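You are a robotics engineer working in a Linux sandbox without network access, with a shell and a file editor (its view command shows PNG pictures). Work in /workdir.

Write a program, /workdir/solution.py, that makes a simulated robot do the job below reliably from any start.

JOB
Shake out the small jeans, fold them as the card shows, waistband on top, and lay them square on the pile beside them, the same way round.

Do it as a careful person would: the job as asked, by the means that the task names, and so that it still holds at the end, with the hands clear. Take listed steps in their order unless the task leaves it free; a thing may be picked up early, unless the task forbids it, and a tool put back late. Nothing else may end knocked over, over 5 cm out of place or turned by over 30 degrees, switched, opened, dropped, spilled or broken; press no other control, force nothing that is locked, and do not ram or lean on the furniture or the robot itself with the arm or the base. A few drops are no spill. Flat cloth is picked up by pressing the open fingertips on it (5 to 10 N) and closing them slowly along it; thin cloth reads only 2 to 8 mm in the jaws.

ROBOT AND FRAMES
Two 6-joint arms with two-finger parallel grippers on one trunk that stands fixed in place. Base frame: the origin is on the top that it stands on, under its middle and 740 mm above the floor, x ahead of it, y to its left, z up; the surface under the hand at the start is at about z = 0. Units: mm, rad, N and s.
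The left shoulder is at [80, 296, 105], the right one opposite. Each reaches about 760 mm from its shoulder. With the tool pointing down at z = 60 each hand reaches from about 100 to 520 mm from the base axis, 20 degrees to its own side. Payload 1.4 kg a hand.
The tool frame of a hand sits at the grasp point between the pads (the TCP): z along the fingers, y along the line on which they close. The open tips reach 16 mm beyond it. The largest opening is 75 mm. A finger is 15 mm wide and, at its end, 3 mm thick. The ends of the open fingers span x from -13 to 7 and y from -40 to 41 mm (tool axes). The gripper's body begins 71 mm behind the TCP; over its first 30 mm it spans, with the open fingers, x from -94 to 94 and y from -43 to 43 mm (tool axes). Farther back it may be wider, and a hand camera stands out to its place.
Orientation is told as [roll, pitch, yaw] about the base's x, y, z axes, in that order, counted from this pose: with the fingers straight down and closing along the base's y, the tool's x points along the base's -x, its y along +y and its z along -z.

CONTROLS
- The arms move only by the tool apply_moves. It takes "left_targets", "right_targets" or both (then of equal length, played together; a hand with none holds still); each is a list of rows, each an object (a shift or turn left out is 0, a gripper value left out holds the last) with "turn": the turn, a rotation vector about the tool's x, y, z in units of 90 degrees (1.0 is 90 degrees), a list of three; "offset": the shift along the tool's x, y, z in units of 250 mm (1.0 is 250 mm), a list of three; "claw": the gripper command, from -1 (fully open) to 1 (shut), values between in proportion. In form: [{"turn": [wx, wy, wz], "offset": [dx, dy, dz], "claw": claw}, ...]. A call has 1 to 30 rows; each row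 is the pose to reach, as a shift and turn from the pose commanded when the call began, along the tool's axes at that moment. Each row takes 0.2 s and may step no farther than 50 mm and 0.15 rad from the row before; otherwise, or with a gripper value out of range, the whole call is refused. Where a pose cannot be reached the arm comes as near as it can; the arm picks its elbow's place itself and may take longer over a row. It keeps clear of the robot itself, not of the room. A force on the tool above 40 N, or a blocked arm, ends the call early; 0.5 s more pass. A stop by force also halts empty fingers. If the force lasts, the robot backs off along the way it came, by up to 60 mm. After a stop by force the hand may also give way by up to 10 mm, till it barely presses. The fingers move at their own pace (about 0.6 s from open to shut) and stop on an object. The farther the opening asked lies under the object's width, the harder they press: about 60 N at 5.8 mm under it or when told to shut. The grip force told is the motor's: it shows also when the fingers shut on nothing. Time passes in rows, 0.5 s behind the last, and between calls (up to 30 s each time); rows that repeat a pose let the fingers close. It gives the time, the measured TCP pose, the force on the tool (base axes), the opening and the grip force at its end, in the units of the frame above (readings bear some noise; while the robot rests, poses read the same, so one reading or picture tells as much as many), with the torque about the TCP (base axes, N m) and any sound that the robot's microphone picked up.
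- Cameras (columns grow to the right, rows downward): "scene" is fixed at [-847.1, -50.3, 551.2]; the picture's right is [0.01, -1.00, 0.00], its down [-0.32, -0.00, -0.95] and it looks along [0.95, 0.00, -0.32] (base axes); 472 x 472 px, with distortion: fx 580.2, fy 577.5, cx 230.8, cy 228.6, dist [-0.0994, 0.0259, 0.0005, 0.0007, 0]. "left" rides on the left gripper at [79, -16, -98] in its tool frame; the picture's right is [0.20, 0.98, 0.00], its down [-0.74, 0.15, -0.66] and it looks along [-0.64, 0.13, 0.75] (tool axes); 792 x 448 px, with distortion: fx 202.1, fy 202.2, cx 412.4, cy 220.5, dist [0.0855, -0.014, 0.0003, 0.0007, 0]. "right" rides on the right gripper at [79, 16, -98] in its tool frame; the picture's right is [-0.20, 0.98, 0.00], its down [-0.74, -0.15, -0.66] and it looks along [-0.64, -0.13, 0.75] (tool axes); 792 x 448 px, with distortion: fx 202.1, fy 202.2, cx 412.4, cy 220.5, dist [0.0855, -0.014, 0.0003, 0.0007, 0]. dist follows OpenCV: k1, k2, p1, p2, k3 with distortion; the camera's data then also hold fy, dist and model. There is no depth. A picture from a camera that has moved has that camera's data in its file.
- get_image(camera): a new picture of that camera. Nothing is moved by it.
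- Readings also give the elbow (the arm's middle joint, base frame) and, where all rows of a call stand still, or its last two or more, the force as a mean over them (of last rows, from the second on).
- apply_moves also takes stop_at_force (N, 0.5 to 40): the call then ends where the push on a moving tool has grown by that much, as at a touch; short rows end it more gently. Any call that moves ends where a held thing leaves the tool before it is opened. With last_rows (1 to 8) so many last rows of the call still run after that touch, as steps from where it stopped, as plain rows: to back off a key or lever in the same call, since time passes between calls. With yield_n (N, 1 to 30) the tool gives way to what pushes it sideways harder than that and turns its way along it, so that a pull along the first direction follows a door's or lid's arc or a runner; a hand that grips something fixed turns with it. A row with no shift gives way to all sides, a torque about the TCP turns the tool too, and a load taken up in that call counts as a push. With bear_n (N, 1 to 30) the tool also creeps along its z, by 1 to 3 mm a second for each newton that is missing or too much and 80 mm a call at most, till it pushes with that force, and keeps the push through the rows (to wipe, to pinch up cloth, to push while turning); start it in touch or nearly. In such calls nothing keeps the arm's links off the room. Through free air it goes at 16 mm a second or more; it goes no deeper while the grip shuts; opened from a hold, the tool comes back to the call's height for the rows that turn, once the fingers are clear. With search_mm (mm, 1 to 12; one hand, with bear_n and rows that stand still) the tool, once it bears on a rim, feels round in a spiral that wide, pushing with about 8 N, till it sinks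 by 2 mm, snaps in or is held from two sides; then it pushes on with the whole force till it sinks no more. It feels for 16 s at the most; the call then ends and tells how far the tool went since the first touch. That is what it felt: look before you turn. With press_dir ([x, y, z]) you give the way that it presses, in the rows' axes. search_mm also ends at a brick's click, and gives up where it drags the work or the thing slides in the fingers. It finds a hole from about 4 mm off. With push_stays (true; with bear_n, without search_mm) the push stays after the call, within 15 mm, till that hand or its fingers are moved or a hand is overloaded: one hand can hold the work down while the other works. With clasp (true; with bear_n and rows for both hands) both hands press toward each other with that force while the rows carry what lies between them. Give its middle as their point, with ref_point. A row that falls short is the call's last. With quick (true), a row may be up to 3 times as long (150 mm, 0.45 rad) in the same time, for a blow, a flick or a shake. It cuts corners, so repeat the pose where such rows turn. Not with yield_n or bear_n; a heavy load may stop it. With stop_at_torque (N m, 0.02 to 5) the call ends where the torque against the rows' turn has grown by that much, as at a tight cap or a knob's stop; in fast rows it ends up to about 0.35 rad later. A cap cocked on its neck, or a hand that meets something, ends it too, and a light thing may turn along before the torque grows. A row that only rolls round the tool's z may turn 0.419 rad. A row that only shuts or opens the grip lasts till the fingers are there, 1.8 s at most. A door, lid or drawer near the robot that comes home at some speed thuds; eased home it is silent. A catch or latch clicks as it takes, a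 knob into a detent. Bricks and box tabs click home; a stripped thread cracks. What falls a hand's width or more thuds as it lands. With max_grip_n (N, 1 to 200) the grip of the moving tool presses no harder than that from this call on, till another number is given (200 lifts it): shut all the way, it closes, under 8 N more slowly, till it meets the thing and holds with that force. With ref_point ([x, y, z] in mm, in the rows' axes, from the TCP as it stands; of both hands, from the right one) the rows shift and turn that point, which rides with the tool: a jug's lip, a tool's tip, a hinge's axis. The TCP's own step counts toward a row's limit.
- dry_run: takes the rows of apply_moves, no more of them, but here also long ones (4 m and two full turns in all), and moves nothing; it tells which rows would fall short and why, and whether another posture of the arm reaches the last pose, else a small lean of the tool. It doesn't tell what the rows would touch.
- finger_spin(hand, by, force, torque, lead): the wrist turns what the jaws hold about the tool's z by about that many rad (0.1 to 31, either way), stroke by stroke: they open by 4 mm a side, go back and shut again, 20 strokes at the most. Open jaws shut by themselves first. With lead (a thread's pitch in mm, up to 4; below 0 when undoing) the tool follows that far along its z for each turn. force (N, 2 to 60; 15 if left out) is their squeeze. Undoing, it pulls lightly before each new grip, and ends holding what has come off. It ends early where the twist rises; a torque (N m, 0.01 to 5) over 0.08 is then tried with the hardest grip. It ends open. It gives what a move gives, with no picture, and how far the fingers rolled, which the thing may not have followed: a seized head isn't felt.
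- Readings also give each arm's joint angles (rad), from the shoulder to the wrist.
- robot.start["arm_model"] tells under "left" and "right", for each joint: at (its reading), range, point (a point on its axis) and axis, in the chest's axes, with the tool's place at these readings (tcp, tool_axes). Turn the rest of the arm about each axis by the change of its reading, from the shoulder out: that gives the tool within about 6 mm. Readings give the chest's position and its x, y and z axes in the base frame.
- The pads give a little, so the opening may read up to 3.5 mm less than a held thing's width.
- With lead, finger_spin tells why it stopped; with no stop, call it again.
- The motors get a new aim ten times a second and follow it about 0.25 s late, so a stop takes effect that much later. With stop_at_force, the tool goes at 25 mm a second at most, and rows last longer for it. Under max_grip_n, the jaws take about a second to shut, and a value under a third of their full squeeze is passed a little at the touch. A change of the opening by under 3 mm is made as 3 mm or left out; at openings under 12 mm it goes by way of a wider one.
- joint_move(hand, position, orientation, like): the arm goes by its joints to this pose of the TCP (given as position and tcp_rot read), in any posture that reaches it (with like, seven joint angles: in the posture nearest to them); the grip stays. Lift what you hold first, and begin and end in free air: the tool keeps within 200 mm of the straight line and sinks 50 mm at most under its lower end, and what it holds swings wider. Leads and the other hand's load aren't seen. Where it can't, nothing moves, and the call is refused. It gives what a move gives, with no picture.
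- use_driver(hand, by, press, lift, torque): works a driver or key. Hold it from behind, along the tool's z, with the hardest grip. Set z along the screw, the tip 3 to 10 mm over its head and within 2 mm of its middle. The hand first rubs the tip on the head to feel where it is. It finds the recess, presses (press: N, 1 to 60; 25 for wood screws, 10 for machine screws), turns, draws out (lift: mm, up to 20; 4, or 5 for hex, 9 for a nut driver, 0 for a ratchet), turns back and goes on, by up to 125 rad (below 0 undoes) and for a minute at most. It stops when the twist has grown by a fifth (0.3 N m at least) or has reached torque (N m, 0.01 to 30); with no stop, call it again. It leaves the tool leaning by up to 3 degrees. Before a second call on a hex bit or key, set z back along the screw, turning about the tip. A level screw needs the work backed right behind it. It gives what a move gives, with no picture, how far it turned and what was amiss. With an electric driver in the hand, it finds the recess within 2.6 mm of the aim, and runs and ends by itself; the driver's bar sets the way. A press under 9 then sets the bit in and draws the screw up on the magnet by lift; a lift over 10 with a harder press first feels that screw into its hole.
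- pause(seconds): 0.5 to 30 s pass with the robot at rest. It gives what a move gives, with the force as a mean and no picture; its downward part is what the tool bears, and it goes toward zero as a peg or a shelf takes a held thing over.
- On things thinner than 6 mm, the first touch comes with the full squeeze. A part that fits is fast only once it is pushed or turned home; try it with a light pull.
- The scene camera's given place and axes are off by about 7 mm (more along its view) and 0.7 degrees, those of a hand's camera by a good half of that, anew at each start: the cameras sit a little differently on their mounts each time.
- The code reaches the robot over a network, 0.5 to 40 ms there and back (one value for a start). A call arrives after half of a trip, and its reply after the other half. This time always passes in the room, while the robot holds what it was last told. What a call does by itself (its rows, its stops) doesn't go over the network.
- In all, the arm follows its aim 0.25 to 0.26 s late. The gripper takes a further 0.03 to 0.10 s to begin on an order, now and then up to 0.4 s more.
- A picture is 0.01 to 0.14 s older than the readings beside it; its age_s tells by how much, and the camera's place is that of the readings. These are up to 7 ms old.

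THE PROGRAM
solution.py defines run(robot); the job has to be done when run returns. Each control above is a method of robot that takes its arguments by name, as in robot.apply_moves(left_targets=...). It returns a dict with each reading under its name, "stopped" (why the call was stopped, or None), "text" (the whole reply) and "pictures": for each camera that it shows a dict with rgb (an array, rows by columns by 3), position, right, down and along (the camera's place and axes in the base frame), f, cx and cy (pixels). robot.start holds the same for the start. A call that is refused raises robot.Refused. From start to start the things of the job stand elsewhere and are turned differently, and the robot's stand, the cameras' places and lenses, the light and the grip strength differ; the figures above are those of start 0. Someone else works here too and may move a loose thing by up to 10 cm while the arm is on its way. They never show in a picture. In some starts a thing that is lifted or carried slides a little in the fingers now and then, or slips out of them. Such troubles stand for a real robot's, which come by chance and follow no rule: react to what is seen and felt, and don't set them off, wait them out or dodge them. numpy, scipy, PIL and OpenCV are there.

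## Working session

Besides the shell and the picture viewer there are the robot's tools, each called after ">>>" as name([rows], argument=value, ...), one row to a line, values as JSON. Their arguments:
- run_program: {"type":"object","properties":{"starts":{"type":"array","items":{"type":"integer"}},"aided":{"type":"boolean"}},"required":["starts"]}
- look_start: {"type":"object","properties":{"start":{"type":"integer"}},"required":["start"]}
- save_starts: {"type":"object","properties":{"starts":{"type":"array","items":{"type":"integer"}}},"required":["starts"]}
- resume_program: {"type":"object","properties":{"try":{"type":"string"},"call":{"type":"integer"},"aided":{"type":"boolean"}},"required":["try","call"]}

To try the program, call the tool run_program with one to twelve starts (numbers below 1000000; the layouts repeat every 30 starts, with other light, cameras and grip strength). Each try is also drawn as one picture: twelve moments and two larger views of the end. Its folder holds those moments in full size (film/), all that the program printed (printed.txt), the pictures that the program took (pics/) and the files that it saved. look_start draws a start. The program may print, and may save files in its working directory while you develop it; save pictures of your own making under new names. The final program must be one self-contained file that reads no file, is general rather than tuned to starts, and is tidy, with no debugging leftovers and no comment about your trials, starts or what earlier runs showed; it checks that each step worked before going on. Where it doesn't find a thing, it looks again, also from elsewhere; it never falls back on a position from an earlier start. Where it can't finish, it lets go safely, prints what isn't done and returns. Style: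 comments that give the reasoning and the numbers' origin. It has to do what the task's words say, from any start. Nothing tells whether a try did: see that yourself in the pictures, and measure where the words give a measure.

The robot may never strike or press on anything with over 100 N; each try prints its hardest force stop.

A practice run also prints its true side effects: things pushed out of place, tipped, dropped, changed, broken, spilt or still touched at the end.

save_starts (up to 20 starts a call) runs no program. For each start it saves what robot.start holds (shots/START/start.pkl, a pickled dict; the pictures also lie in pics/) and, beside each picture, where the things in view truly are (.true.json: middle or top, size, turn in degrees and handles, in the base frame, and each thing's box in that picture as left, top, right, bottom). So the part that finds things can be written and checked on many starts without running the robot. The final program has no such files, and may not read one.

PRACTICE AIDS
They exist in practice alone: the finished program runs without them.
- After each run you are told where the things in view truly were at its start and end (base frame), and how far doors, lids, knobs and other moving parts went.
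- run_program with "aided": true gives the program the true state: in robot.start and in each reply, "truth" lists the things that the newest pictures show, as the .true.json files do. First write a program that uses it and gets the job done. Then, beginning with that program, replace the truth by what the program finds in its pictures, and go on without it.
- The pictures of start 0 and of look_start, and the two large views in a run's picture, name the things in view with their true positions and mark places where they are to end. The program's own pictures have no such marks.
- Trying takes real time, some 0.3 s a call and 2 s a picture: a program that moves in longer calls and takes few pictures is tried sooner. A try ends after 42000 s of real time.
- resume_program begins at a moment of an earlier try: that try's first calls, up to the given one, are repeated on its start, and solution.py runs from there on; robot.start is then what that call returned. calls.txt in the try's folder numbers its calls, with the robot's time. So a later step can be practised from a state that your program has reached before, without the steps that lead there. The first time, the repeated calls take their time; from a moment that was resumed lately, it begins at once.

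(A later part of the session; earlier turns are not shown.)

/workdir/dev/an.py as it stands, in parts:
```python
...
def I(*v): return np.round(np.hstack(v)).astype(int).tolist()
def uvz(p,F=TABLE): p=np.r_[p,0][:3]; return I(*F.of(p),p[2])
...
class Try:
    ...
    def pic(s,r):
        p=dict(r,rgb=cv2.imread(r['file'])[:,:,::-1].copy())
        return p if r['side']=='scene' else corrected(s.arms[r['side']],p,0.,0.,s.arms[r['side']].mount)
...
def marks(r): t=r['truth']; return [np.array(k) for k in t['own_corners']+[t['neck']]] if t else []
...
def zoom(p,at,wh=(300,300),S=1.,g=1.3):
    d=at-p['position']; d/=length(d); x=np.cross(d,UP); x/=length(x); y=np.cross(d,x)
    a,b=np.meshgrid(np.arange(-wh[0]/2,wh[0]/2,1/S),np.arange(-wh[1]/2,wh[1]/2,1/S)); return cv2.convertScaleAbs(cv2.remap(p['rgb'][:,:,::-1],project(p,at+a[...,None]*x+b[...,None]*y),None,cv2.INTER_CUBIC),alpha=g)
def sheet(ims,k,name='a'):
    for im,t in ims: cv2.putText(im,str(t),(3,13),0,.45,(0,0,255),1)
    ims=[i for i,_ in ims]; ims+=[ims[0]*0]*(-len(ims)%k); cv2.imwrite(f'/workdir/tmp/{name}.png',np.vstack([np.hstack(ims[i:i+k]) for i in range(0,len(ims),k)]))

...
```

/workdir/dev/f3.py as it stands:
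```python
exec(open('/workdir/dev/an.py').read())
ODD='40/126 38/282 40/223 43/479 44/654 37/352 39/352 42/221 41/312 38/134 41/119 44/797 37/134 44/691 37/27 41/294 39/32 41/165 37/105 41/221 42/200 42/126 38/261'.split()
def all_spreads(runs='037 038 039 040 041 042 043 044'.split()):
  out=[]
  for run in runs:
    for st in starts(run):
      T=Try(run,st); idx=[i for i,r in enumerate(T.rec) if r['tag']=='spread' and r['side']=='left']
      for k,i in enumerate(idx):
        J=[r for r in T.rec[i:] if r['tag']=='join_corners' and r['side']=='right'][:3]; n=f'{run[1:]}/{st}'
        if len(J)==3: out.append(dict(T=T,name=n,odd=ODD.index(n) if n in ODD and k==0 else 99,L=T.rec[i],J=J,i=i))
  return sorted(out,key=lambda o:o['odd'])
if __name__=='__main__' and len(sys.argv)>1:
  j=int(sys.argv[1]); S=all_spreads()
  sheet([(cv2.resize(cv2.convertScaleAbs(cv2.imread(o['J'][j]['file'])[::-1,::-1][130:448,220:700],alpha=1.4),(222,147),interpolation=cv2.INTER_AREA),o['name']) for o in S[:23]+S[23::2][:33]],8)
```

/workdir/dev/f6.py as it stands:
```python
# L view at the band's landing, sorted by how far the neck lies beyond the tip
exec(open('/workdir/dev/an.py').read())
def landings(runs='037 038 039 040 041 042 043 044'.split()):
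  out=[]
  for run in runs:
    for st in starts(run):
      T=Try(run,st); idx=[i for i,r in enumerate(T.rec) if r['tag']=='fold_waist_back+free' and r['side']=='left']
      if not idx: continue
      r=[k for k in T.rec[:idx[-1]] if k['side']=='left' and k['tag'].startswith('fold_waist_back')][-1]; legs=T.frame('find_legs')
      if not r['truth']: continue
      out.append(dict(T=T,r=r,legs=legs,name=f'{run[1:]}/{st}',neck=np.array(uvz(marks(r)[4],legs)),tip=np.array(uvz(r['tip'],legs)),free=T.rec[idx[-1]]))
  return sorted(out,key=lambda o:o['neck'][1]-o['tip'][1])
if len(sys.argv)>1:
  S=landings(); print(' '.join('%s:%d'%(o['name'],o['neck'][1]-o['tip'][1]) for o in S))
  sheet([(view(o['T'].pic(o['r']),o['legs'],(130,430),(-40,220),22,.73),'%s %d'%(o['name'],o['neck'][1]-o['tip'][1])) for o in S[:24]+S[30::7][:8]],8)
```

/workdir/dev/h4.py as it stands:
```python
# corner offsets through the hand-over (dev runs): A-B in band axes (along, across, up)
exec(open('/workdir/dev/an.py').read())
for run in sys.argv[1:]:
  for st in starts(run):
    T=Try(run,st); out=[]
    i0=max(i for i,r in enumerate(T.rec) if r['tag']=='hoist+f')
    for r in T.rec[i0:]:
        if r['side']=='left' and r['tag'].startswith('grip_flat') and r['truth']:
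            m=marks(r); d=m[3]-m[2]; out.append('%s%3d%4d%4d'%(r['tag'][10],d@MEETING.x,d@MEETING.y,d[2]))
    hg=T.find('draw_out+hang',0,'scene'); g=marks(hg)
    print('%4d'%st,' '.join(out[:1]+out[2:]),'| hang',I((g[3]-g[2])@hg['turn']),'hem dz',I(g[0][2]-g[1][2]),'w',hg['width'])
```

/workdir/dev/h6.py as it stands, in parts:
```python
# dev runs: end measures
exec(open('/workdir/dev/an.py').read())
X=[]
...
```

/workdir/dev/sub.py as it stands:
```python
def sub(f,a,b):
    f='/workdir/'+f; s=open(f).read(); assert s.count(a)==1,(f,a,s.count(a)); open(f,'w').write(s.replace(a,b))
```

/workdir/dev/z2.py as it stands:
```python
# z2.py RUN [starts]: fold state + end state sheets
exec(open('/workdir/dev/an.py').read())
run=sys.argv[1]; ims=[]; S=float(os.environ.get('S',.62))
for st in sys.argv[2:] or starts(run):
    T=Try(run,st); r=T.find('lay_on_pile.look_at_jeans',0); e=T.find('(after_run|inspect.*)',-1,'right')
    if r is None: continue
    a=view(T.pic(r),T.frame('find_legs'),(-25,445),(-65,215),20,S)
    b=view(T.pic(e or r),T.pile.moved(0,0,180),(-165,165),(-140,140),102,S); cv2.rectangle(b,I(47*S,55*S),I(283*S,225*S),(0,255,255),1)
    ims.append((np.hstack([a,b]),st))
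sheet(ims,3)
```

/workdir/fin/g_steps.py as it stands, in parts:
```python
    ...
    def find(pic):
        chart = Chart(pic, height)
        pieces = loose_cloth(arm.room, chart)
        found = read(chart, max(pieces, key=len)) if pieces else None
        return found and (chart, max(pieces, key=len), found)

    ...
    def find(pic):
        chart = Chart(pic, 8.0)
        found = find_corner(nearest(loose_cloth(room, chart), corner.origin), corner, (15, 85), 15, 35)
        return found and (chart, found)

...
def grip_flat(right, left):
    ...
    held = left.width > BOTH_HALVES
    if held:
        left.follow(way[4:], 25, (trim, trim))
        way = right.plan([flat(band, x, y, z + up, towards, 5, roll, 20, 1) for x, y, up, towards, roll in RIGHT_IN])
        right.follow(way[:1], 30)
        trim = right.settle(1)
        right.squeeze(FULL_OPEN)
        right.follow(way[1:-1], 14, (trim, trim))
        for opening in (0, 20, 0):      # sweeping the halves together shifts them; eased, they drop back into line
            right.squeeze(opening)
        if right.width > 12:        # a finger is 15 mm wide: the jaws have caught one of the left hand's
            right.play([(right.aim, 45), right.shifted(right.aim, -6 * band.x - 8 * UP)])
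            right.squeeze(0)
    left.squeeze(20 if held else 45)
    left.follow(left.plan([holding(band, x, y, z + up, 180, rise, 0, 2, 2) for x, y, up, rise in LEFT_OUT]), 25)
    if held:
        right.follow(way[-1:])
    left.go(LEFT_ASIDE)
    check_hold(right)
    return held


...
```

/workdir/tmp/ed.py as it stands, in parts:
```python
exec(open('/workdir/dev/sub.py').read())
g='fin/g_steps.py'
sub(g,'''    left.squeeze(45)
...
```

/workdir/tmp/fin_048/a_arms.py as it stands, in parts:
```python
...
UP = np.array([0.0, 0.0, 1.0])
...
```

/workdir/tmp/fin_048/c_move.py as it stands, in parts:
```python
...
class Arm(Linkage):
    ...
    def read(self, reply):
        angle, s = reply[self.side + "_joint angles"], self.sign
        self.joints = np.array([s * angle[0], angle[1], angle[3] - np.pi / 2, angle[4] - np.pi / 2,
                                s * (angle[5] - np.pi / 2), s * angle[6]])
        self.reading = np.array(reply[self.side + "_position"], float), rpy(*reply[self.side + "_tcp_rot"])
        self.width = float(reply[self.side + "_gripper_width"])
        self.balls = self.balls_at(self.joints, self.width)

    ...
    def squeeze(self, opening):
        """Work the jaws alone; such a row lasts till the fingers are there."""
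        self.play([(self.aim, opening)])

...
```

```bash
cd /workdir; python3 dev/h4.py 049; python3 dev/g8.py 049; grep -n "lay_on_pile\|smooth_down" runs/049_start1500/log.txt | cut -c1-260; python3 dev/z2.py 049
```

```text
  48 f -1   3  -7 s  4   9  -2 f  4  10  -3 s  4  10  -4 s  3  11  -4 s  4  10  -5 f  5   5 -10 | hang [6, 11, 4] hem dz [-18] w 4.6
 165 f  2   5  -8 s  6  21  -7 f  6  21  -7 s  9   7  -6 s  4  14  -8 s  9   7  -7 f  8   1  -8 | hang [10, 5, 8] hem dz [-11] w 4.5
 221 f  9  11 -14 s 19  18  -4 f 18  21  -5 s 17  13  -3 s 15  18  -4 s 17  14  -3 f 17   9 -10 | hang [10, 14, 18] hem dz [-6] w 4.4
 797 f  8  11  -2 s  9  20   4 f  9  19   4 s 10  12   5 s  8  17   4 s 10  11   5 f 12   9   1 | hang [-1, 6, 15] hem dz [-17] w 4.3
1330 f  8  12  -8 s 12  16  -1 f 12  16  -1 s 15  17   0 s 13  20   0 s 15  18   1 f 16  13 -11 | hang [6, 15, 17] hem dz [-17] w 5.0
1403 f -3   1  -9 s  1  23  -7 f  2  32 -10 s  2   4  -9 s  1  13 -11 s  2   4  -9 f  4  -2 -10 | hang [10, 4, 1] hem dz [-7] w 5.3
1475 f  0   3  -7 s  7  21  -5 f  7  21  -6 s  6  12  -5 s  2  17  -7 s  5  10  -6 f  6   4 -10 | hang [8, 10, 7] hem dz [-7] w 4.6
1500 f 17  19  -5 s 15  24   8 f 15  24   7 s 19  20  10 s 17  24   9 s 19  20  10 f 15  25 -18 | hang [6, 30, 10] hem dz [16] w 4.3
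1531 f 14  14  -6 s 14  25   4 f 14  24   4 s 20  14   4 s 17  21   3 s 18  15   5 f 23  10   1 | hang [3, 5, 25] hem dz [-5] w 4.5
1593 f  8  12 -13 s 15  20  -3 f 15  20  -3 s 18  14  -1 s 15  17  -1 s 17  14  -2 f 13  10 -17 | hang [13, 19, 12] hem dz [20] w 4.6
1779 f  0   1 -12 s  6  19 -10 f  5  19 -10 s  8   6  -8 s  6  12  -9 s  8   6  -8 f  8   0  -8 | hang [9, 6, 7] hem dz [-12] w 4.8
1841 f-10  -5  -5 s -3  27  -6 f -1  37 -12 s -4   3  -8 s -9  14 -11 s -5   3  -8 f -3  -1 -10 | hang [8, 7, -5] hem dz [-9] w 5.0
cx cy s20 s45 dx dz minW drags B-A curl ex ey
[ -9.7 -25.6 -27.8 -29.9   4.6  11.5 123.    1.2  16.2  27.6   6.5   3.5]
[ 2.8  2.3  2.2 10.   4.7  8.9  4.2  0.4 30.9 23.4  5.6  7.2]
 49/1531 [-16, -26, -30, -35, 0, 21, 127, 1, 23, 32, -1, 9]
 49/1500 [-12, -23, -25, -30, -4, 24, 121, 2, 16, 39, -5, 16]
  49/165 [-11, -27, -30, -36, 6, 9, 129, 1, -15, 33, 12, -1]
  49/797 [-11, -31, -31, -30, -4, 16, 119, 1, 34, -39, 1, 7]
  49/221 [-10, -23, -29, -41, 7, 17, 124, 1, 23, 30, 6, 7]
 49/1403 [-10, -24, -27, -31, 9, 3, 117, 1, 6, 56, 13, -4]
   49/48 [-9, -27, -27, -29, 6, 5, 126, 1, 64, 12, 8, 1]
 49/1841 [-9, -24, -29, -40, 6, -8, 117, 1, -6, 45, 10, -13]
 49/1475 [-8, -24, -25, -29, 6, 7, 127, 2, -14, 43, 8, 0]
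 49/1330 [-8, -27, -30, -31, 5, 19, 125, 1, 82, 42, 3, 9]
 49/1593 [-7, -24, -25, -27, 8, 19, 118, 1, -28, 23, 14, 10]
 49/1779 [-5, -26, -26, 0, 11, 5, 126, 1, 10, 15, 8, 1]
201:  move lay_on_pile.look_at_pile r 20 t 194.2 cpu 0.0 wall 1684 tip [580, 102, 327] err [-2, -1, 3] F [-2, 1, -2] w 14.3 
202:  move lay_on_pile.look_at_pile r 8 t 196.3 cpu 0.0 wall 1685 tip [729, 20, 361] err [-2, -1, 3] F [-1, 2, -2] w 14.3 
203:PIC 60 lay_on_pile.look_at_pile right tip [729, 20, 361] w 14.3 [[74, 119, 11], [69, 136, 10], [253, 117, 34], [251, 134, 10], [281, 228, 15]] top 48.0
205:  move lay_on_pile.look_at_jeans r 12 t 199.5 cpu 0.3 wall 1688 tip [265, 217, 328] err [1, 2, -1] F [-2, -1, -2] w 14.3 
206:PIC 61 lay_on_pile.look_at_jeans right tip [265, 217, 328] w 14.3 [[74, 119, 11], [69, 136, 10], [253, 117, 34], [251, 134, 10], [281, 228, 15]] top 48.0
208:  plan lay_on_pile.pinch gap [17] tip [0, 0, 0, 0, 0, 0, 0, 0, 0, 0, 0, 0, 0, 0, 0, 0, 0, 0] turn ['4/1/4', '0/0/0', '0/0/0', '1/0/1', '1/1/1', '3/3/3', '1/5/5', '11/2/11', '7/2/7', '2/1/2', '3/1/3', '1/1/1', '6/3/7', '10/7/12', '9/15/17', '11/16/18', '17/
209:  move lay_on_pile.pinch r 12 t 204.3 cpu 1.9 wall 1692 tip [261, 153, 98] err [0, 0, -1] F [0, 0, 1] w 14.3 
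210:PIC 62 lay_on_pile.pinch right tip [261, 153, 98] w 14.3 [[74, 119, 11], [69, 136, 10], [253, 117, 34], [251, 134, 10], [281, 228, 15]] top 48.0
212:  move lay_on_pile.pinch r 3 t 205.5 cpu 0.1 wall 1694 tip [260, 154, 39] err [-1, 1, 3] F [1, 0, 0] w 75.0 
213:  move lay_on_pile.touch_down r 2 t 206.5 cpu 0.0 wall 1697 tip [261, 152, 35] err [-1, 0, 1] F [1, 0, 1] w 75.0 
214:  move lay_on_pile.touch_down r 4 t 207.9 cpu 0.0 wall 1708 tip [262, 152, 17] err [2, 36, 35] F [-2, -3, 12] w 74.7 
215:  move lay_on_pile.stroke r 11 t 211.1 cpu 0.0 wall 1748 tip [278, 152, 17] err [-5, 45, 35] F [-1, 1, 11] w 10.5 
216:HELD lay_on_pile.pinch 10.5
217:PIC 63 lay_on_pile.pinch+shut right tip [278, 152, 17] w 10.5 [[112, 132, 14], [105, 150, 13], [277, 112, 44], [270, 137, 24], [270, 225, 35]] top 47.0
218:  move lay_on_pile r 21 t 215.9 cpu 0.0 wall 1804 tip [633, -90, 310] err [-7, 3, -12] F [0, 0, 0] w 9.6 
219:PIC 64 lay_on_pile+f left tip [633, -90, 310] w 9.6 [[590, -69, 141], [606, -93, 126], [588, -94, 334], [613, -83, 314], [692, -50, 325]] top 337.0
220:  move lay_on_pile r 2 t 216.9 cpu 0.0 wall 1813 tip [640, -92, 320] err [-4, 3, -13] F [3, 0, 1] w 9.3 
221:  move lay_on_pile r 14 t 220.2 cpu 0.0 wall 1843 tip [635, 111, 106] err [0, -6, 4] F [-1, -1, 1] w 9.3 
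222:PIC 65 lay_on_pile+f left tip [635, 111, 106] w 9.3 [[583, -35, 84], [610, -57, 79], [595, 110, 134], [619, 115, 110], [702, 145, 112]] top 134.0
223:  move lay_on_pile.let_go r 8 t 222.4 cpu 0.0 wall 1860 tip [586, 164, 191] err [1, -1, -12] F [4, 2, 0] w 42.2 
224:PIC 66 lay_on_pile+free left tip [586, 164, 191] w 42.2 [[554, 47, 82], [590, 21, 79], [564, 153, 207], [575, 176, 184], [653, 216, 154]] top 207.0
225:  plan smooth_down gap [47] tip [0, 0, 0, 0, 0, 0, 0, 0, 0, 0, 0, 0, 0, 0, 0, 0, 0, 0] turn ['0/1/1', '6/1/5', '1/2/2', '1/3/3', '6/4/7', '2/3/2', '7/3/8', '14/6/15', '7/5/9', '3/3/4', '3/1/3', '4/2/3', '3/2/2', '7/4/7', '1/1/1', '1/3/3', '4/2/4', '2/2/3']
226:  move smooth_down r 7 t 225.6 cpu 1.3 wall 1882 tip [698, -25, 153] err [0, 2, -1] F [1, -1, 1] w 25.4 
227:  move smooth_down r 10 t 228.1 cpu 0.0 wall 1888 tip [696, -26, 152] err [-2, 1, -2] F [-1, -1, -2] w 25.4 
228:  move smooth_down r 10 t 230.6 cpu 0.0 wall 1891 tip [687, -73, 149] err [-1, -1, -5] F [0, 0, 0] w 25.4 
229:  move smooth_down r 11 t 233.4 cpu 0.0 wall 1892 tip [599, -72, 150] err [1, 0, -4] F [0, -2, 0] w 25.4 
230:  move smooth_down r 13 t 236.5 cpu 0.0 wall 1904 tip [689, 37, 152] err [1, -1, -2] F [-1, 0, -2] w 25.4 
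231:  move smooth_down r 11 t 239.2 cpu 0.0 wall 1918 tip [619, 68, 152] err [1, 0, -2] F [2, -1, 1] w 25.4 
232:  move smooth_down r 10 t 241.8 cpu 0.0 wall 1932 tip [619, 104, 152] err [1, -2, -2] F [-1, 0, -1] w 25.4 
```

View /workdir/tmp/a.png

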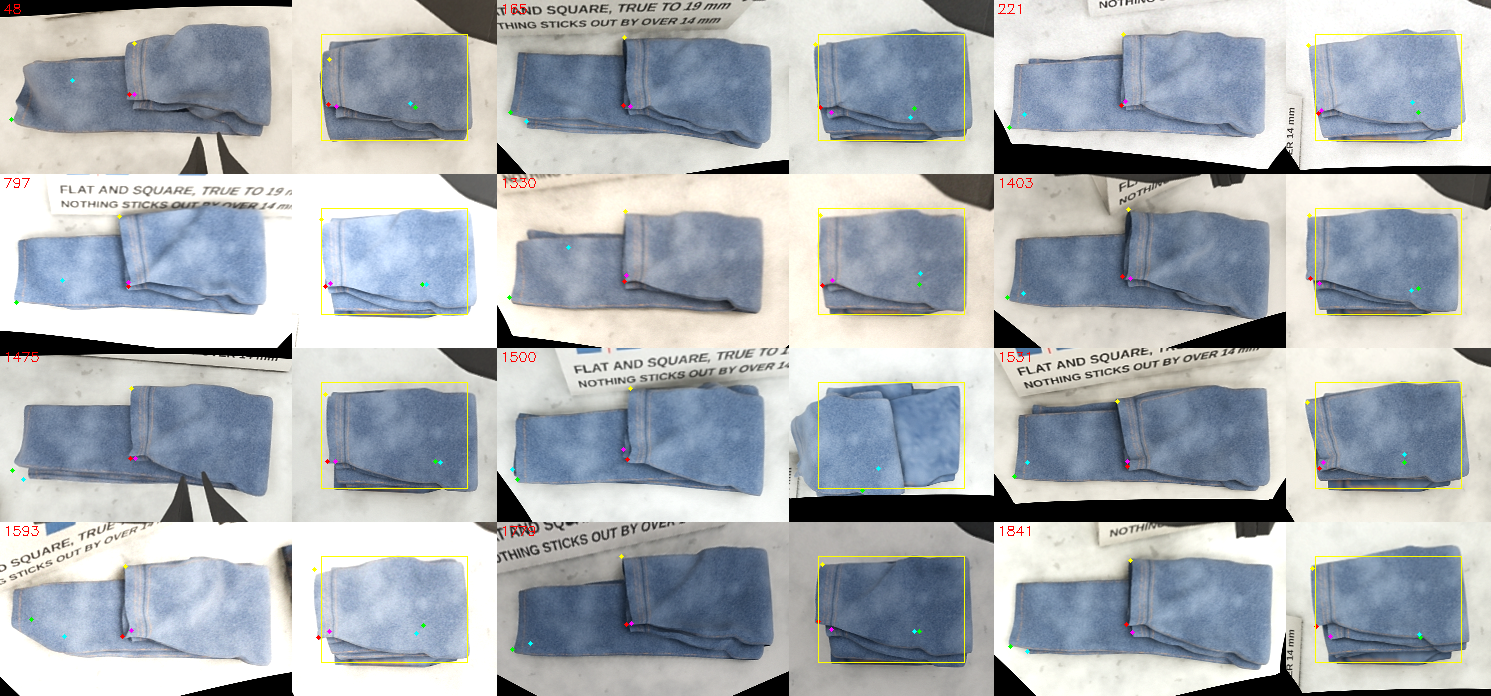

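```bash
cd /workdir; python3 - <<'E'
exec(open('dev/sub.py').read())
sub('fin/g_steps.py',"""        for opening in (0, 20, 0):      # sweeping the halves together shifts them; eased, they drop back into line
            right.squeeze(opening)
""","""        right.squeeze(0)
""")
E
cat > dev/h7.py <<'E'
exec(open('/workdir/dev/an.py').read())
ims=[]
for a in sys.argv[1:]:
    T=Try(*a.split('/'))
    ims.append((cv2.resize(cv2.convertScaleAbs(cv2.imread(T.find('lay_on_pile.pinch+shut',-1,'right')['file'])[::-1,::-1][:,150:598],alpha=1.5),(400,400)),a))
    for r in (T.find('lay_on_pile+f',0),T.find('lay_on_pile+f',1),T.find('lay_on_pile+free')):
        ims.append((zoom(T.pic(r),r['tip']-20*UP,(250,250),1.6,1.6),r['tag'])); print(a,r['tag'],uvz(r['tip']),'axes',[uvz(100*r['turn'][:,k]) for k in range(3)],[I((m-r['tip'])@r['turn']) for m in marks(r)[2:]])
sheet(ims,4)
E
python3 dev/h7.py 049/1500 049/1531 049/1330; grep "plan lay_on_pile" runs/049_start{1500,1531}/log.txt | cut -c150-
```

```text
049/1500 lay_on_pile+f [633, -90, 310] axes [[-71, -32, -63], [-3, 90, -43], [70, -29, -65]] [[19, -13, -47], [10, 6, -19], [-64, 28, 20]]
049/1500 lay_on_pile+f [635, 111, 106] axes [[-67, -59, -46], [-11, 68, -72], [74, -43, -52]] [[15, -17, -43], [7, 2, -16], [-67, 12, 32]]
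049/1500 lay_on_pile+free [586, 164, 191] axes [[-51, -66, -56], [-15, 70, -70], [85, -27, -46]] [[10, -16, -23], [2, 15, -10], [-47, 52, 59]]
049/1531 lay_on_pile+f [682, -78, 306] axes [[-69, -32, -64], [-3, 91, -42], [72, -27, -64]] [[23, -15, -45], [25, -1, -28], [-61, 11, 15]]
049/1531 lay_on_pile+f [684, 119, 107] axes [[-65, -62, -44], [-5, 61, -79], [76, -50, -42]] [[19, -20, -43], [28, -5, -26], [-53, 7, 23]]
049/1531 lay_on_pile+free [633, 171, 197] axes [[-49, -65, -57], [-7, 69, -72], [87, -31, -39]] [[73, 20, 46], [87, 28, 65], [15, 34, 136]]
049/1330 lay_on_pile+f [685, -86, 308] axes [[-69, -33, -65], [-3, 90, -42], [72, -27, -63]] [[18, -5, -40], [25, -1, -17], [-60, 26, 33]]
049/1330 lay_on_pile+f [686, 112, 106] axes [[-66, -63, -41], [-3, 56, -83], [75, -53, -39]] [[18, -4, -37], [26, -2, -14], [-49, 19, 50]]
049/1330 lay_on_pile+free [636, 163, 201] axes [[-48, -68, -55], [0, 63, -78], [88, -38, -30]] [[66, 38, 53], [84, 40, 71], [26, 61, 158]]
0', '1/0/1', '1/1/1', '3/3/3', '1/5/5', '11/2/11', '7/2/7', '2/1/2', '3/1/3', '1/1/1', '6/3/7', '10/7/12', '9/15/17', '11/16/18', '17/18/24', '23/18/27']
0', '1/0/1', '1/1/1', '3/3/3', '0/5/5', '10/2/10', '9/2/9', '1/1/1', '3/1/3', '1/1/1', '5/2/6', '9/5/10', '10/7/12', '11/10/15', '16/14/21', '22/14/24']
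```

View /workdir/tmp/a.png

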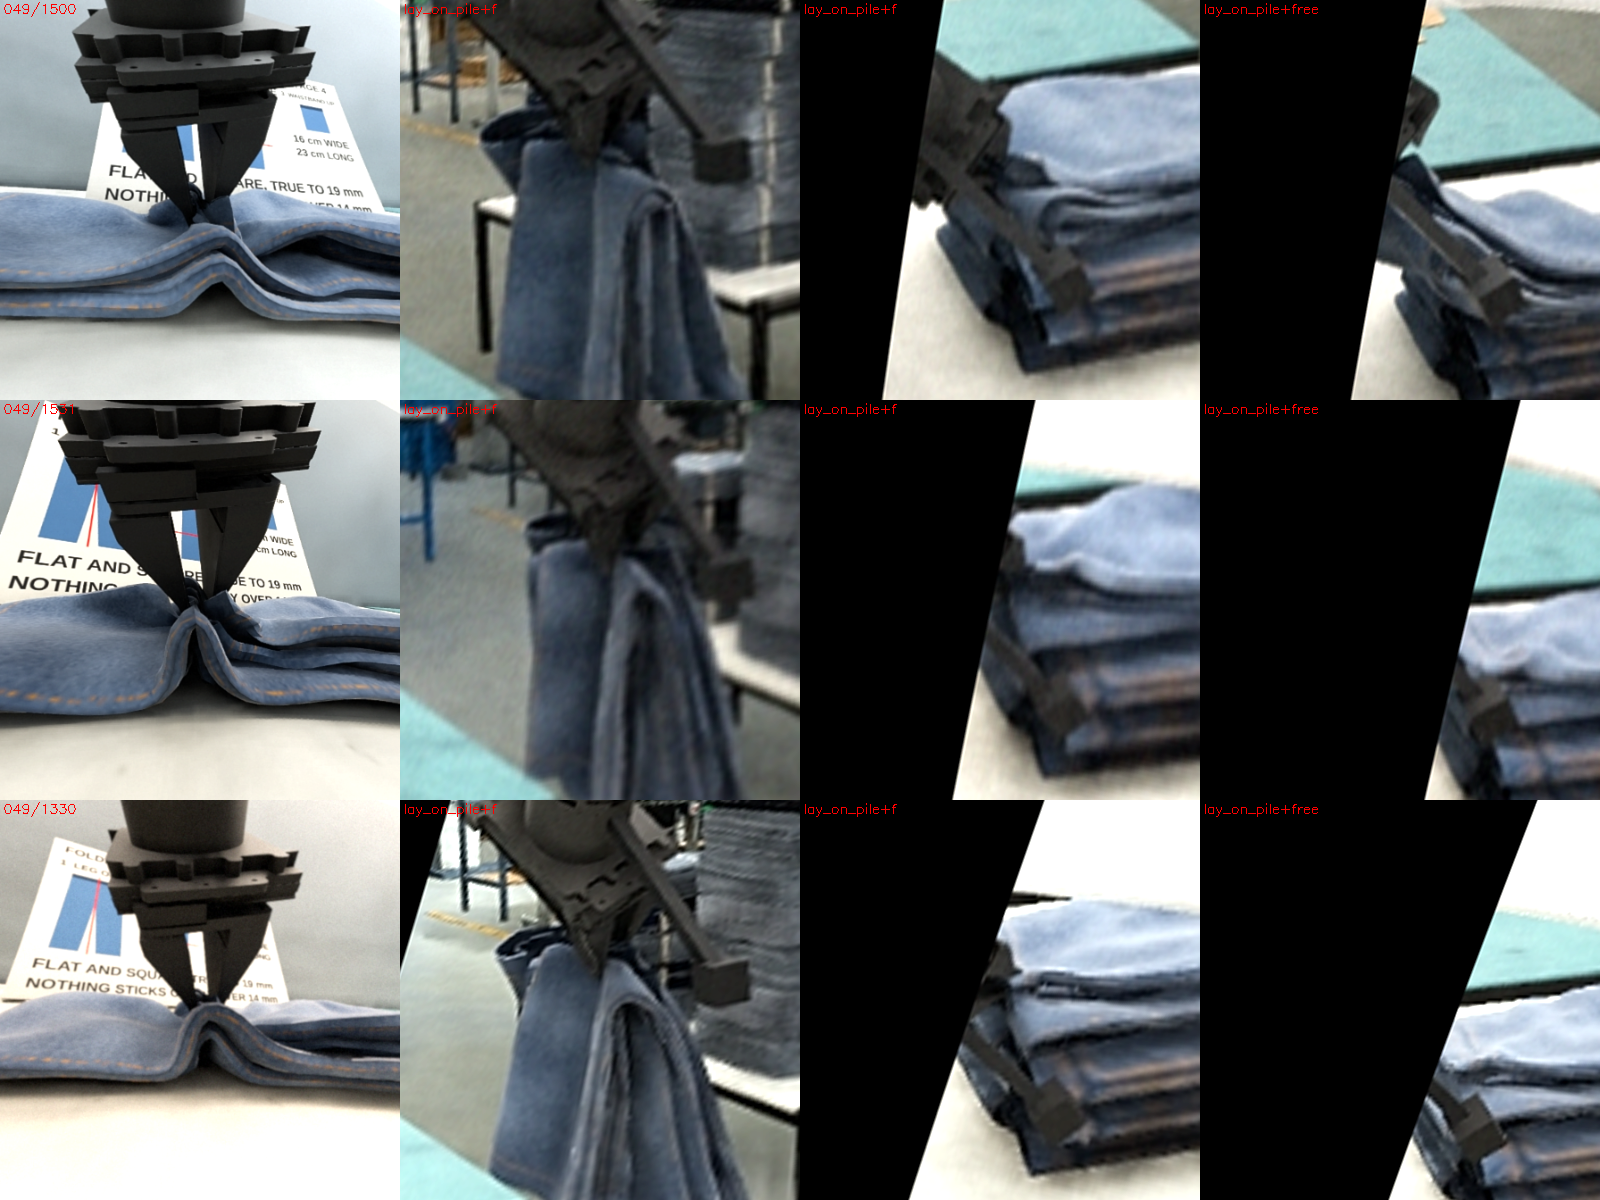

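```bash
cd /workdir; cat dev/b8.py dev/f7.py; python3 dev/b8.py 049/48 047/48 049/797 049/1531 049/1330; python3 dev/f7.py 047 049
```

```text
# b8.py RUN/start...: drag end and fold-back from the left camera
exec(open('/workdir/dev/an.py').read())
ims=[]
for a in sys.argv[1:]:
    T=Try(*a.split('/')); legs=T.frame('find_legs')
    for tag,n in (('draw_out',-1),('fold_waist_back+f',0),('fold_waist_back+f',1),('fold_waist_back+free',0)):
        r=T.find(tag,n,'left'); ims.append((zoom(T.pic(r),legs.at(270,60,60),(380,290),1),a+' '+tag[-6:]))
        print(a,tag[-6:],'tip',uvz(r['tip'],legs),[uvz(k,legs) for k in marks(r)[2:]])
sheet(ims,4)
import sys; A=sys.argv[1:]; sys.argv=sys.argv[:1]
exec(open('/workdir/dev/f6.py').read())
S=landings(A)
for o in S[:16]+S[16::4]:
    T=o['T']; r=T.find('fold_waist_back+f',0,'left'); L=o['legs']; m=marks(r); e=marks(o['r']); d=T.find('draw_out',-1,'left'); h=T.find('draw_out+hang',-1,'scene')
    print('%7s'%o['name'],'hang',I((marks(h)[4]-h['tip'])@h['turn']),'drag',I(np.subtract(uvz(marks(d)[4],L),uvz(d['tip'],L))),'tip',uvz(r['tip'],L),'neck',uvz(m[4],L),'end tip',I(o['tip']),'neck',I(o['neck']),'B',uvz(e[2],L)[:2],'A',uvz(e[3],L)[:2])
049/48 aw_out tip [402, 135, 199] [[390, 107, 255], [380, 109, 247], [322, 139, 193]]
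049/48 back+f tip [265, 132, 99] [[213, 101, 114], [217, 104, 101], [217, 143, 29]]
049/48 back+f tip [238, 92, 36] [[185, 63, 51], [192, 63, 37], [192, 144, 5]]
049/48 k+free tip [260, 29, 140] [[184, 62, 26], [192, 63, 13], [192, 144, 4]]
047/48 aw_out tip [398, 137, 197] [[384, 102, 259], [363, 107, 246], [324, 158, 191]]
047/48 back+f tip [263, 129, 99] [[206, 90, 118], [207, 98, 96], [218, 149, 31]]
047/48 back+f tip [238, 90, 34] [[180, 55, 56], [198, 54, 20], [192, 149, 8]]
047/48 k+free tip [262, 29, 141] [[180, 55, 48], [195, 59, 17], [191, 151, 6]]
049/797 aw_out tip [410, 93, 203] [[404, 44, 255], [395, 58, 256], [479, 79, 202]]
049/797 back+f tip [263, 128, 102] [[216, 75, 122], [212, 87, 114], [198, 147, 46]]
049/797 back+f tip [237, 87, 30] [[188, 38, 56], [185, 46, 44], [168, 143, 15]]
049/797 k+free tip [256, 23, 136] [[182, 34, 23], [183, 40, 11], [167, 146, 14]]
049/1531 aw_out tip [419, 128, 198] [[417, 68, 253], [405, 92, 253], [358, 148, 232]]
049/1531 back+f tip [263, 128, 101] [[220, 64, 126], [214, 88, 115], [207, 140, 64]]
049/1531 back+f tip [237, 85, 29] [[193, 27, 67], [189, 46, 48], [176, 126, 26]]
049/1531 k+free tip [257, 26, 142] [[191, 23, 34], [190, 33, 12], [174, 128, 26]]
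049/1330 aw_out tip [407, 137, 197] [[401, 94, 254], [382, 108, 246], [350, 176, 209]]
049/1330 back+f tip [264, 129, 99] [[212, 82, 121], [212, 95, 102], [218, 157, 49]]
049/1330 back+f tip [237, 88, 31] [[185, 45, 59], [187, 54, 38], [187, 148, 26]]
049/1330 k+free tip [261, 28, 138] [[181, 42, 27], [184, 51, 11], [182, 154, 20]]
49/1531 hang [-42, 56, 32] drag [-61, 20, 34] tip [263, 128, 101] neck [207, 140, 64] end tip [237, 85, 29] neck [176, 126, 26] B [193, 27] A [189, 46]
 47/165 hang [-43, 75, 41] drag [-74, 16, 20] tip [264, 126, 100] neck [205, 149, 55] end tip [241, 81, 30] neck [180, 128, 34] B [189, 41] A [188, 36]
  49/48 hang [-19, 85, 12] drag [-80, 4, -6] tip [265, 132, 99] neck [217, 143, 29] end tip [238, 92, 36] neck [192, 144, 5] B [185, 63] A [192, 63]
49/1593 hang [-23, 78, 23] drag [-71, 6, -3] tip [262, 130, 100] neck [215, 147, 44] end tip [236, 87, 30] neck [179, 142, 12] B [174, 39] A [185, 46]
 49/797 hang [13, -38, -39] drag [69, -14, -1] tip [263, 128, 102] neck [198, 147, 46] end tip [237, 87, 30] neck [168, 143, 15] B [188, 38] A [185, 46]
 47/134 hang [-37, 89, 13] drag [-80, 8, 13] tip [261, 126, 98] neck [205, 130, 38] end tip [234, 86, 29] neck [170, 143, 17] B [178, 43] A [189, 41]
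 47/294 hang [-17, 56, 64] drag [-55, 44, 19] tip [264, 130, 100] neck [219, 168, 59] end tip [236, 88, 30] neck [193, 145, 35] B [183, 53] A [188, 55]
47/1475 hang [-28, 80, 38] drag [-68, 40, 8] tip [263, 130, 102] neck [212, 145, 45] end tip [238, 87, 30] neck [192, 144, 16] B [186, 56] A [197, 52]
 47/287 hang [-28, 51, 52] drag [-33, 61, 25] tip [265, 126, 100] neck [221, 163, 59] end tip [237, 85, 33] neck [195, 143, 18] B [197, 49] A [201, 34]
  47/48 hang [-17, 85, 28] drag [-74, 21, -6] tip [263, 129, 99] neck [218, 149, 31] end tip [238, 90, 34] neck [192, 149, 8] B [180, 55] A [198, 54]
47/1444 hang [-28, 39, 75] drag [-37, 58, 29] tip [261, 130, 100] neck [212, 177, 72] end tip [235, 84, 30] neck [189, 143, 30] B [183, 42] A [188, 40]
49/1330 hang [-24, 71, 42] drag [-57, 39, 12] tip [264, 129, 99] neck [218, 157, 49] end tip [237, 88, 31] neck [187, 148, 26] B [185, 45] A [187, 54]
49/1475 hang [-34, 67, 43] drag [-43, 60, 20] tip [265, 130, 101] neck [217, 160, 53] end tip [237, 87, 30] neck [193, 147, 16] B [187, 44] A [194, 46]
49/1841 hang [-20, 55, 45] drag [-30, 60, 20] tip [265, 128, 98] neck [223, 158, 52] end tip [239, 88, 31] neck [204, 148, 15] B [195, 54] A [203, 47]
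 47/119 hang [-28, 72, 24] drag [-64, 34, 17] tip [264, 130, 100] neck [215, 154, 53] end tip [238, 88, 28] neck [186, 149, 19] B [179, 41] A [179, 54]
 49/165 hang [-36, 79, 33] drag [-64, 36, 17] tip [263, 129, 103] neck [211, 154, 52] end tip [238, 87, 30] neck [183, 148, 19] B [187, 45] A [195, 51]
 47/221 hang [-20, 57, 47] drag [-44, 57, 19] tip [264, 127, 100] neck [222, 164, 51] end tip [238, 85, 29] neck [197, 149, 18] B [190, 48] A [199, 46]
49/1500 hang [-21, 78, 39] drag [-74, 16, 1] tip [264, 129, 104] neck [214, 158, 44] end tip [238, 87, 32] neck [191, 152, 16] B [185, 45] A [183, 52]
```

View /workdir/tmp/a.png

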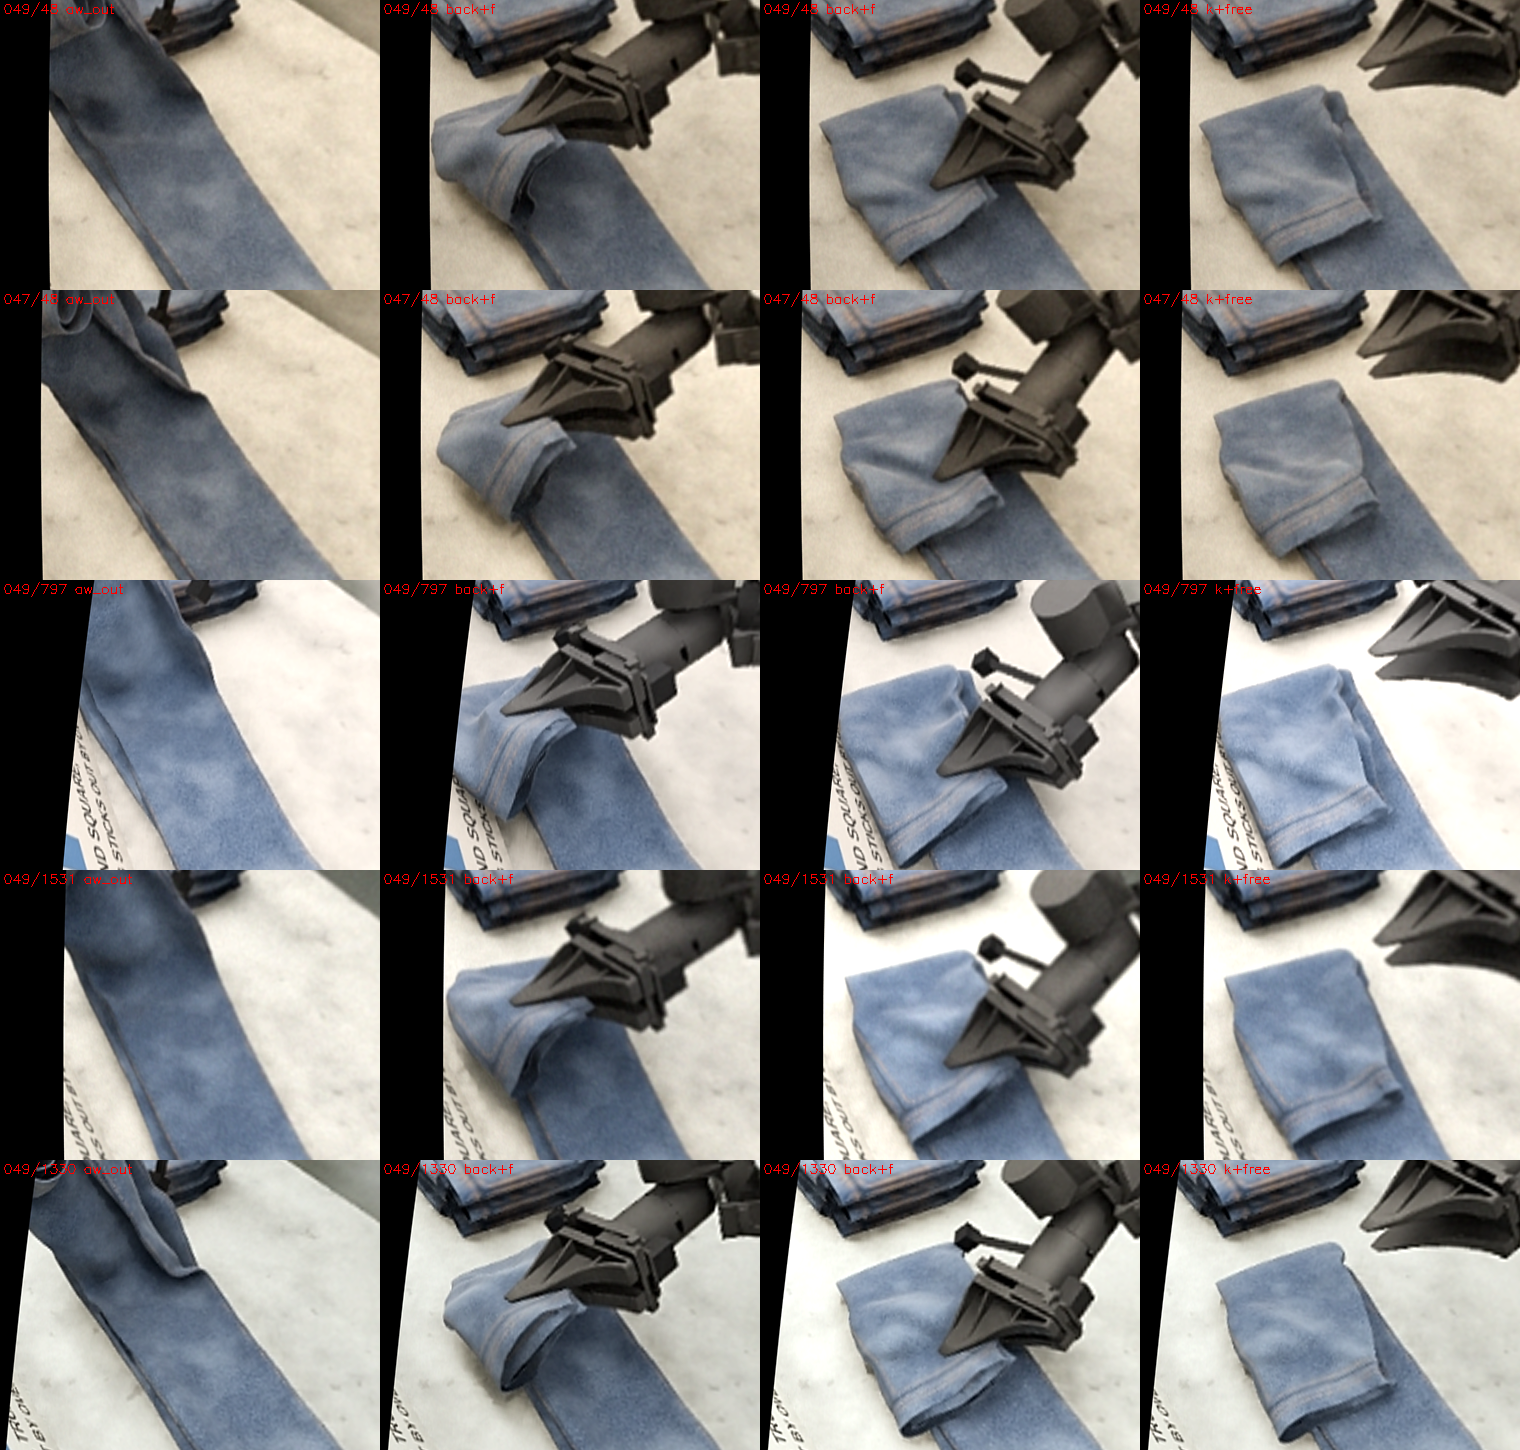

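```bash
cd /workdir; grep -n " 21[0-9]\.\| 22[0-3]\." runs/049_start1500/calls.txt; sed -n 60,167p fin/b_plan.py
```

```text
150:150 211.1 s apply_moves
151:151 211.2 s get_image
152:152 215.9 s apply_moves
153:153 215.9 s get_image
154:154 216.9 s apply_moves
155:155 220.2 s apply_moves
156:156 220.2 s get_image
157:157 222.4 s apply_moves
158:158 222.4 s get_image
# ------------------------------------------------------------------ planning
WRIST_GRID = np.stack(np.meshgrid(np.arange(-2.6, 0.9, 0.22), np.linspace(-1.25, 1.25, 11),
                                  np.linspace(-1.95, 1.95, 17), indexing="ij"), -1)

# A point of a path. The wrist often can't give the turn that is wanted, so weights say how much each of the
# tool's three axes matters there, and slack how far the fingertips may stray.
Knot = namedtuple("Knot", "tip turn weights slack")


def steer(arm, knots, start=None):
    """Joint angles that take the fingertips through knots that lie close together.

    Dynamic programming over a grid of wrist angles finds the best way roughly; least squares then make it
    smooth and exact. Without a start, the arm may begin in any posture.
    """
    n = len(knots)
    tips, turns, slack = (np.array([getattr(k, part) for k in knots], float) for part in ("tip", "turn", "slack"))
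    weights = np.array([np.broadcast_to(k.weights, 3) for k in knots], float)

    def misfit(q, i, most=np.inf):
        p, R = arm.pose_at(q)
        gap = arm.room.clearance(arm, q, 12.0)
        askew = (R - turns[i]) * np.sqrt(np.minimum(weights[i], most))[..., None, :]
        crowded = np.stack([np.maximum(25 - gap, 0) / 30, np.maximum(7 - gap, 0) / 1.5], -1)    # 25 is good, 7 a must
        return np.concatenate([(p + TIP * R[..., 2] - tips[i]) / slack[i][..., None],
                               askew.reshape(q.shape[:-1] + (9,)), crowded], -1)

    total, back = 0.0 if start is None else 4 * ((WRIST_GRID - wrist_angles(start)) ** 2).sum(-1), []
    for i in range(n):
        back.append([])
        for axis in range(3 if i else 0):
            moves = np.stack([ndimage.shift(total, np.eye(3)[axis] * d, order=0, cval=1e9) + 0.2 * d * d
                              for d in range(-2, 3)])
            back[i].append(moves.argmin(0) - 2)
            total = moves.min(0)
        q = arm.reach(tips[i], WRIST_GRID)
        beyond = np.maximum(np.maximum(Q_LOW - q, q - Q_HIGH), 0).sum(-1)
        near, cost = beyond < 0.4, 400 + 400 * beyond
        cost[near] = np.minimum((misfit(q[near], i, 12.0)[:, 3:] ** 2).sum(-1), 300) + 100 * beyond[near]
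        total = total + cost
    cell, wrist = list(np.unravel_index(total.argmin(), total.shape)), []
    for steps in back[::-1]:
        wrist.insert(0, WRIST_GRID[tuple(cell)])
        for axis in reversed(range(len(steps))):
            cell[axis] -= steps[axis][tuple(cell)]
    rough = np.clip(arm.reach(tips, np.array(wrist)), Q_LOW + 1e-3, Q_HIGH - 1e-3)

    every = np.arange(n)
    links = 1.5 * np.kron(np.eye(n) - np.eye(n, k=-1), np.eye(6))[6 * (start is None):]
    anchor = np.zeros(len(links))
    if start is not None:
        anchor[:6] = 1.5 * start

    def jacobian(x):
        r = misfit(x.reshape(n, 6) + 1e-4 * np.eye(7, 6)[:, None], every)
        return np.vstack([block_diag(*np.moveaxis((r[:6] - r[6]) / 1e-4, 0, -1)), links])

    fit = least_squares(lambda x: np.r_[misfit(x.reshape(n, 6), every).ravel(), links @ x - anchor], rough.ravel(),
                        jacobian, bounds=(np.tile(Q_LOW, n), np.tile(Q_HIGH, n)), max_nfev=25, ftol=3e-3)
    return fit.x.reshape(n, 6)


def filled(knots):
    """For each knot, the points that lead up to it from the one before, 45 mm or 0.4 rad apart."""
    legs = [knots[:1]]
    for a, b in zip(knots, knots[1:]):
        turn = rotvec(a.turn.T @ b.turn)
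        n = max(1, round(max(length(b.tip - a.tip) / 45, length(turn) / 0.4)))
        legs.append([Knot(a.tip + (b.tip - a.tip) * k, a.turn @ rotmat(turn * k),
                          np.power(a.weights, 1 - k) * np.power(b.weights, k), a.slack + (b.slack - a.slack) * k)
                     for k in np.arange(1, n + 1) / n])
    return legs


def plan(arm, knots, start=None):
    """A way through knots: for each of them a leg, the postures that lead up to it."""
    legs = filled(knots)
    q = steer(arm, sum(legs, []), start)
    if arm.room.clearance(arm, q, 12.0).min() < -3:
        raise Trouble("there is no room for the arm")
    return np.split(q, np.cumsum([len(leg) for leg in legs])[:-1])


def free_way(arm, start, goal, floor):
    """Postures through which an arm gets from one posture to another in free air."""
    def gap(q):
        return arm.room.clearance(arm, q, FULL_OPEN, floor)

    def free(a, b):
        # 14 mm all round; where an end of the way has less, the arm must draw away from there.
        k = np.linspace(0, 1, 20)[:, None]
        q = a[..., None, :] * (1 - k) + b[..., None, :] * k
        need = np.min([gap(end) - 0.5 + 25 * abs(q - end).max(-1) for end in (start, goal)], 0)
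        return (gap(q) > np.minimum(need, 14.0)).all(-1)

    if free(start, goal):
        return [goal]
    rng = np.random.default_rng(0)
    for spread in (0.25, 0.4, 0.6, 0.6, 0.9, 0.9):
        via = np.clip(start + (goal - start) * rng.random((200, 1)) + rng.normal(0, spread, (200, 6)), Q_LOW, Q_HIGH)
        via = via[free(start, via)]
        via = via[free(via, goal)]
        if len(via):
            far = abs(via - start).max(1) + abs(via - goal).max(1) + 0.2 * abs(via - (start + goal) / 2).sum(1)
            return [via[far.argmin()], goal]
    raise Trouble("the %s arm has no free way" % arm.side)
```

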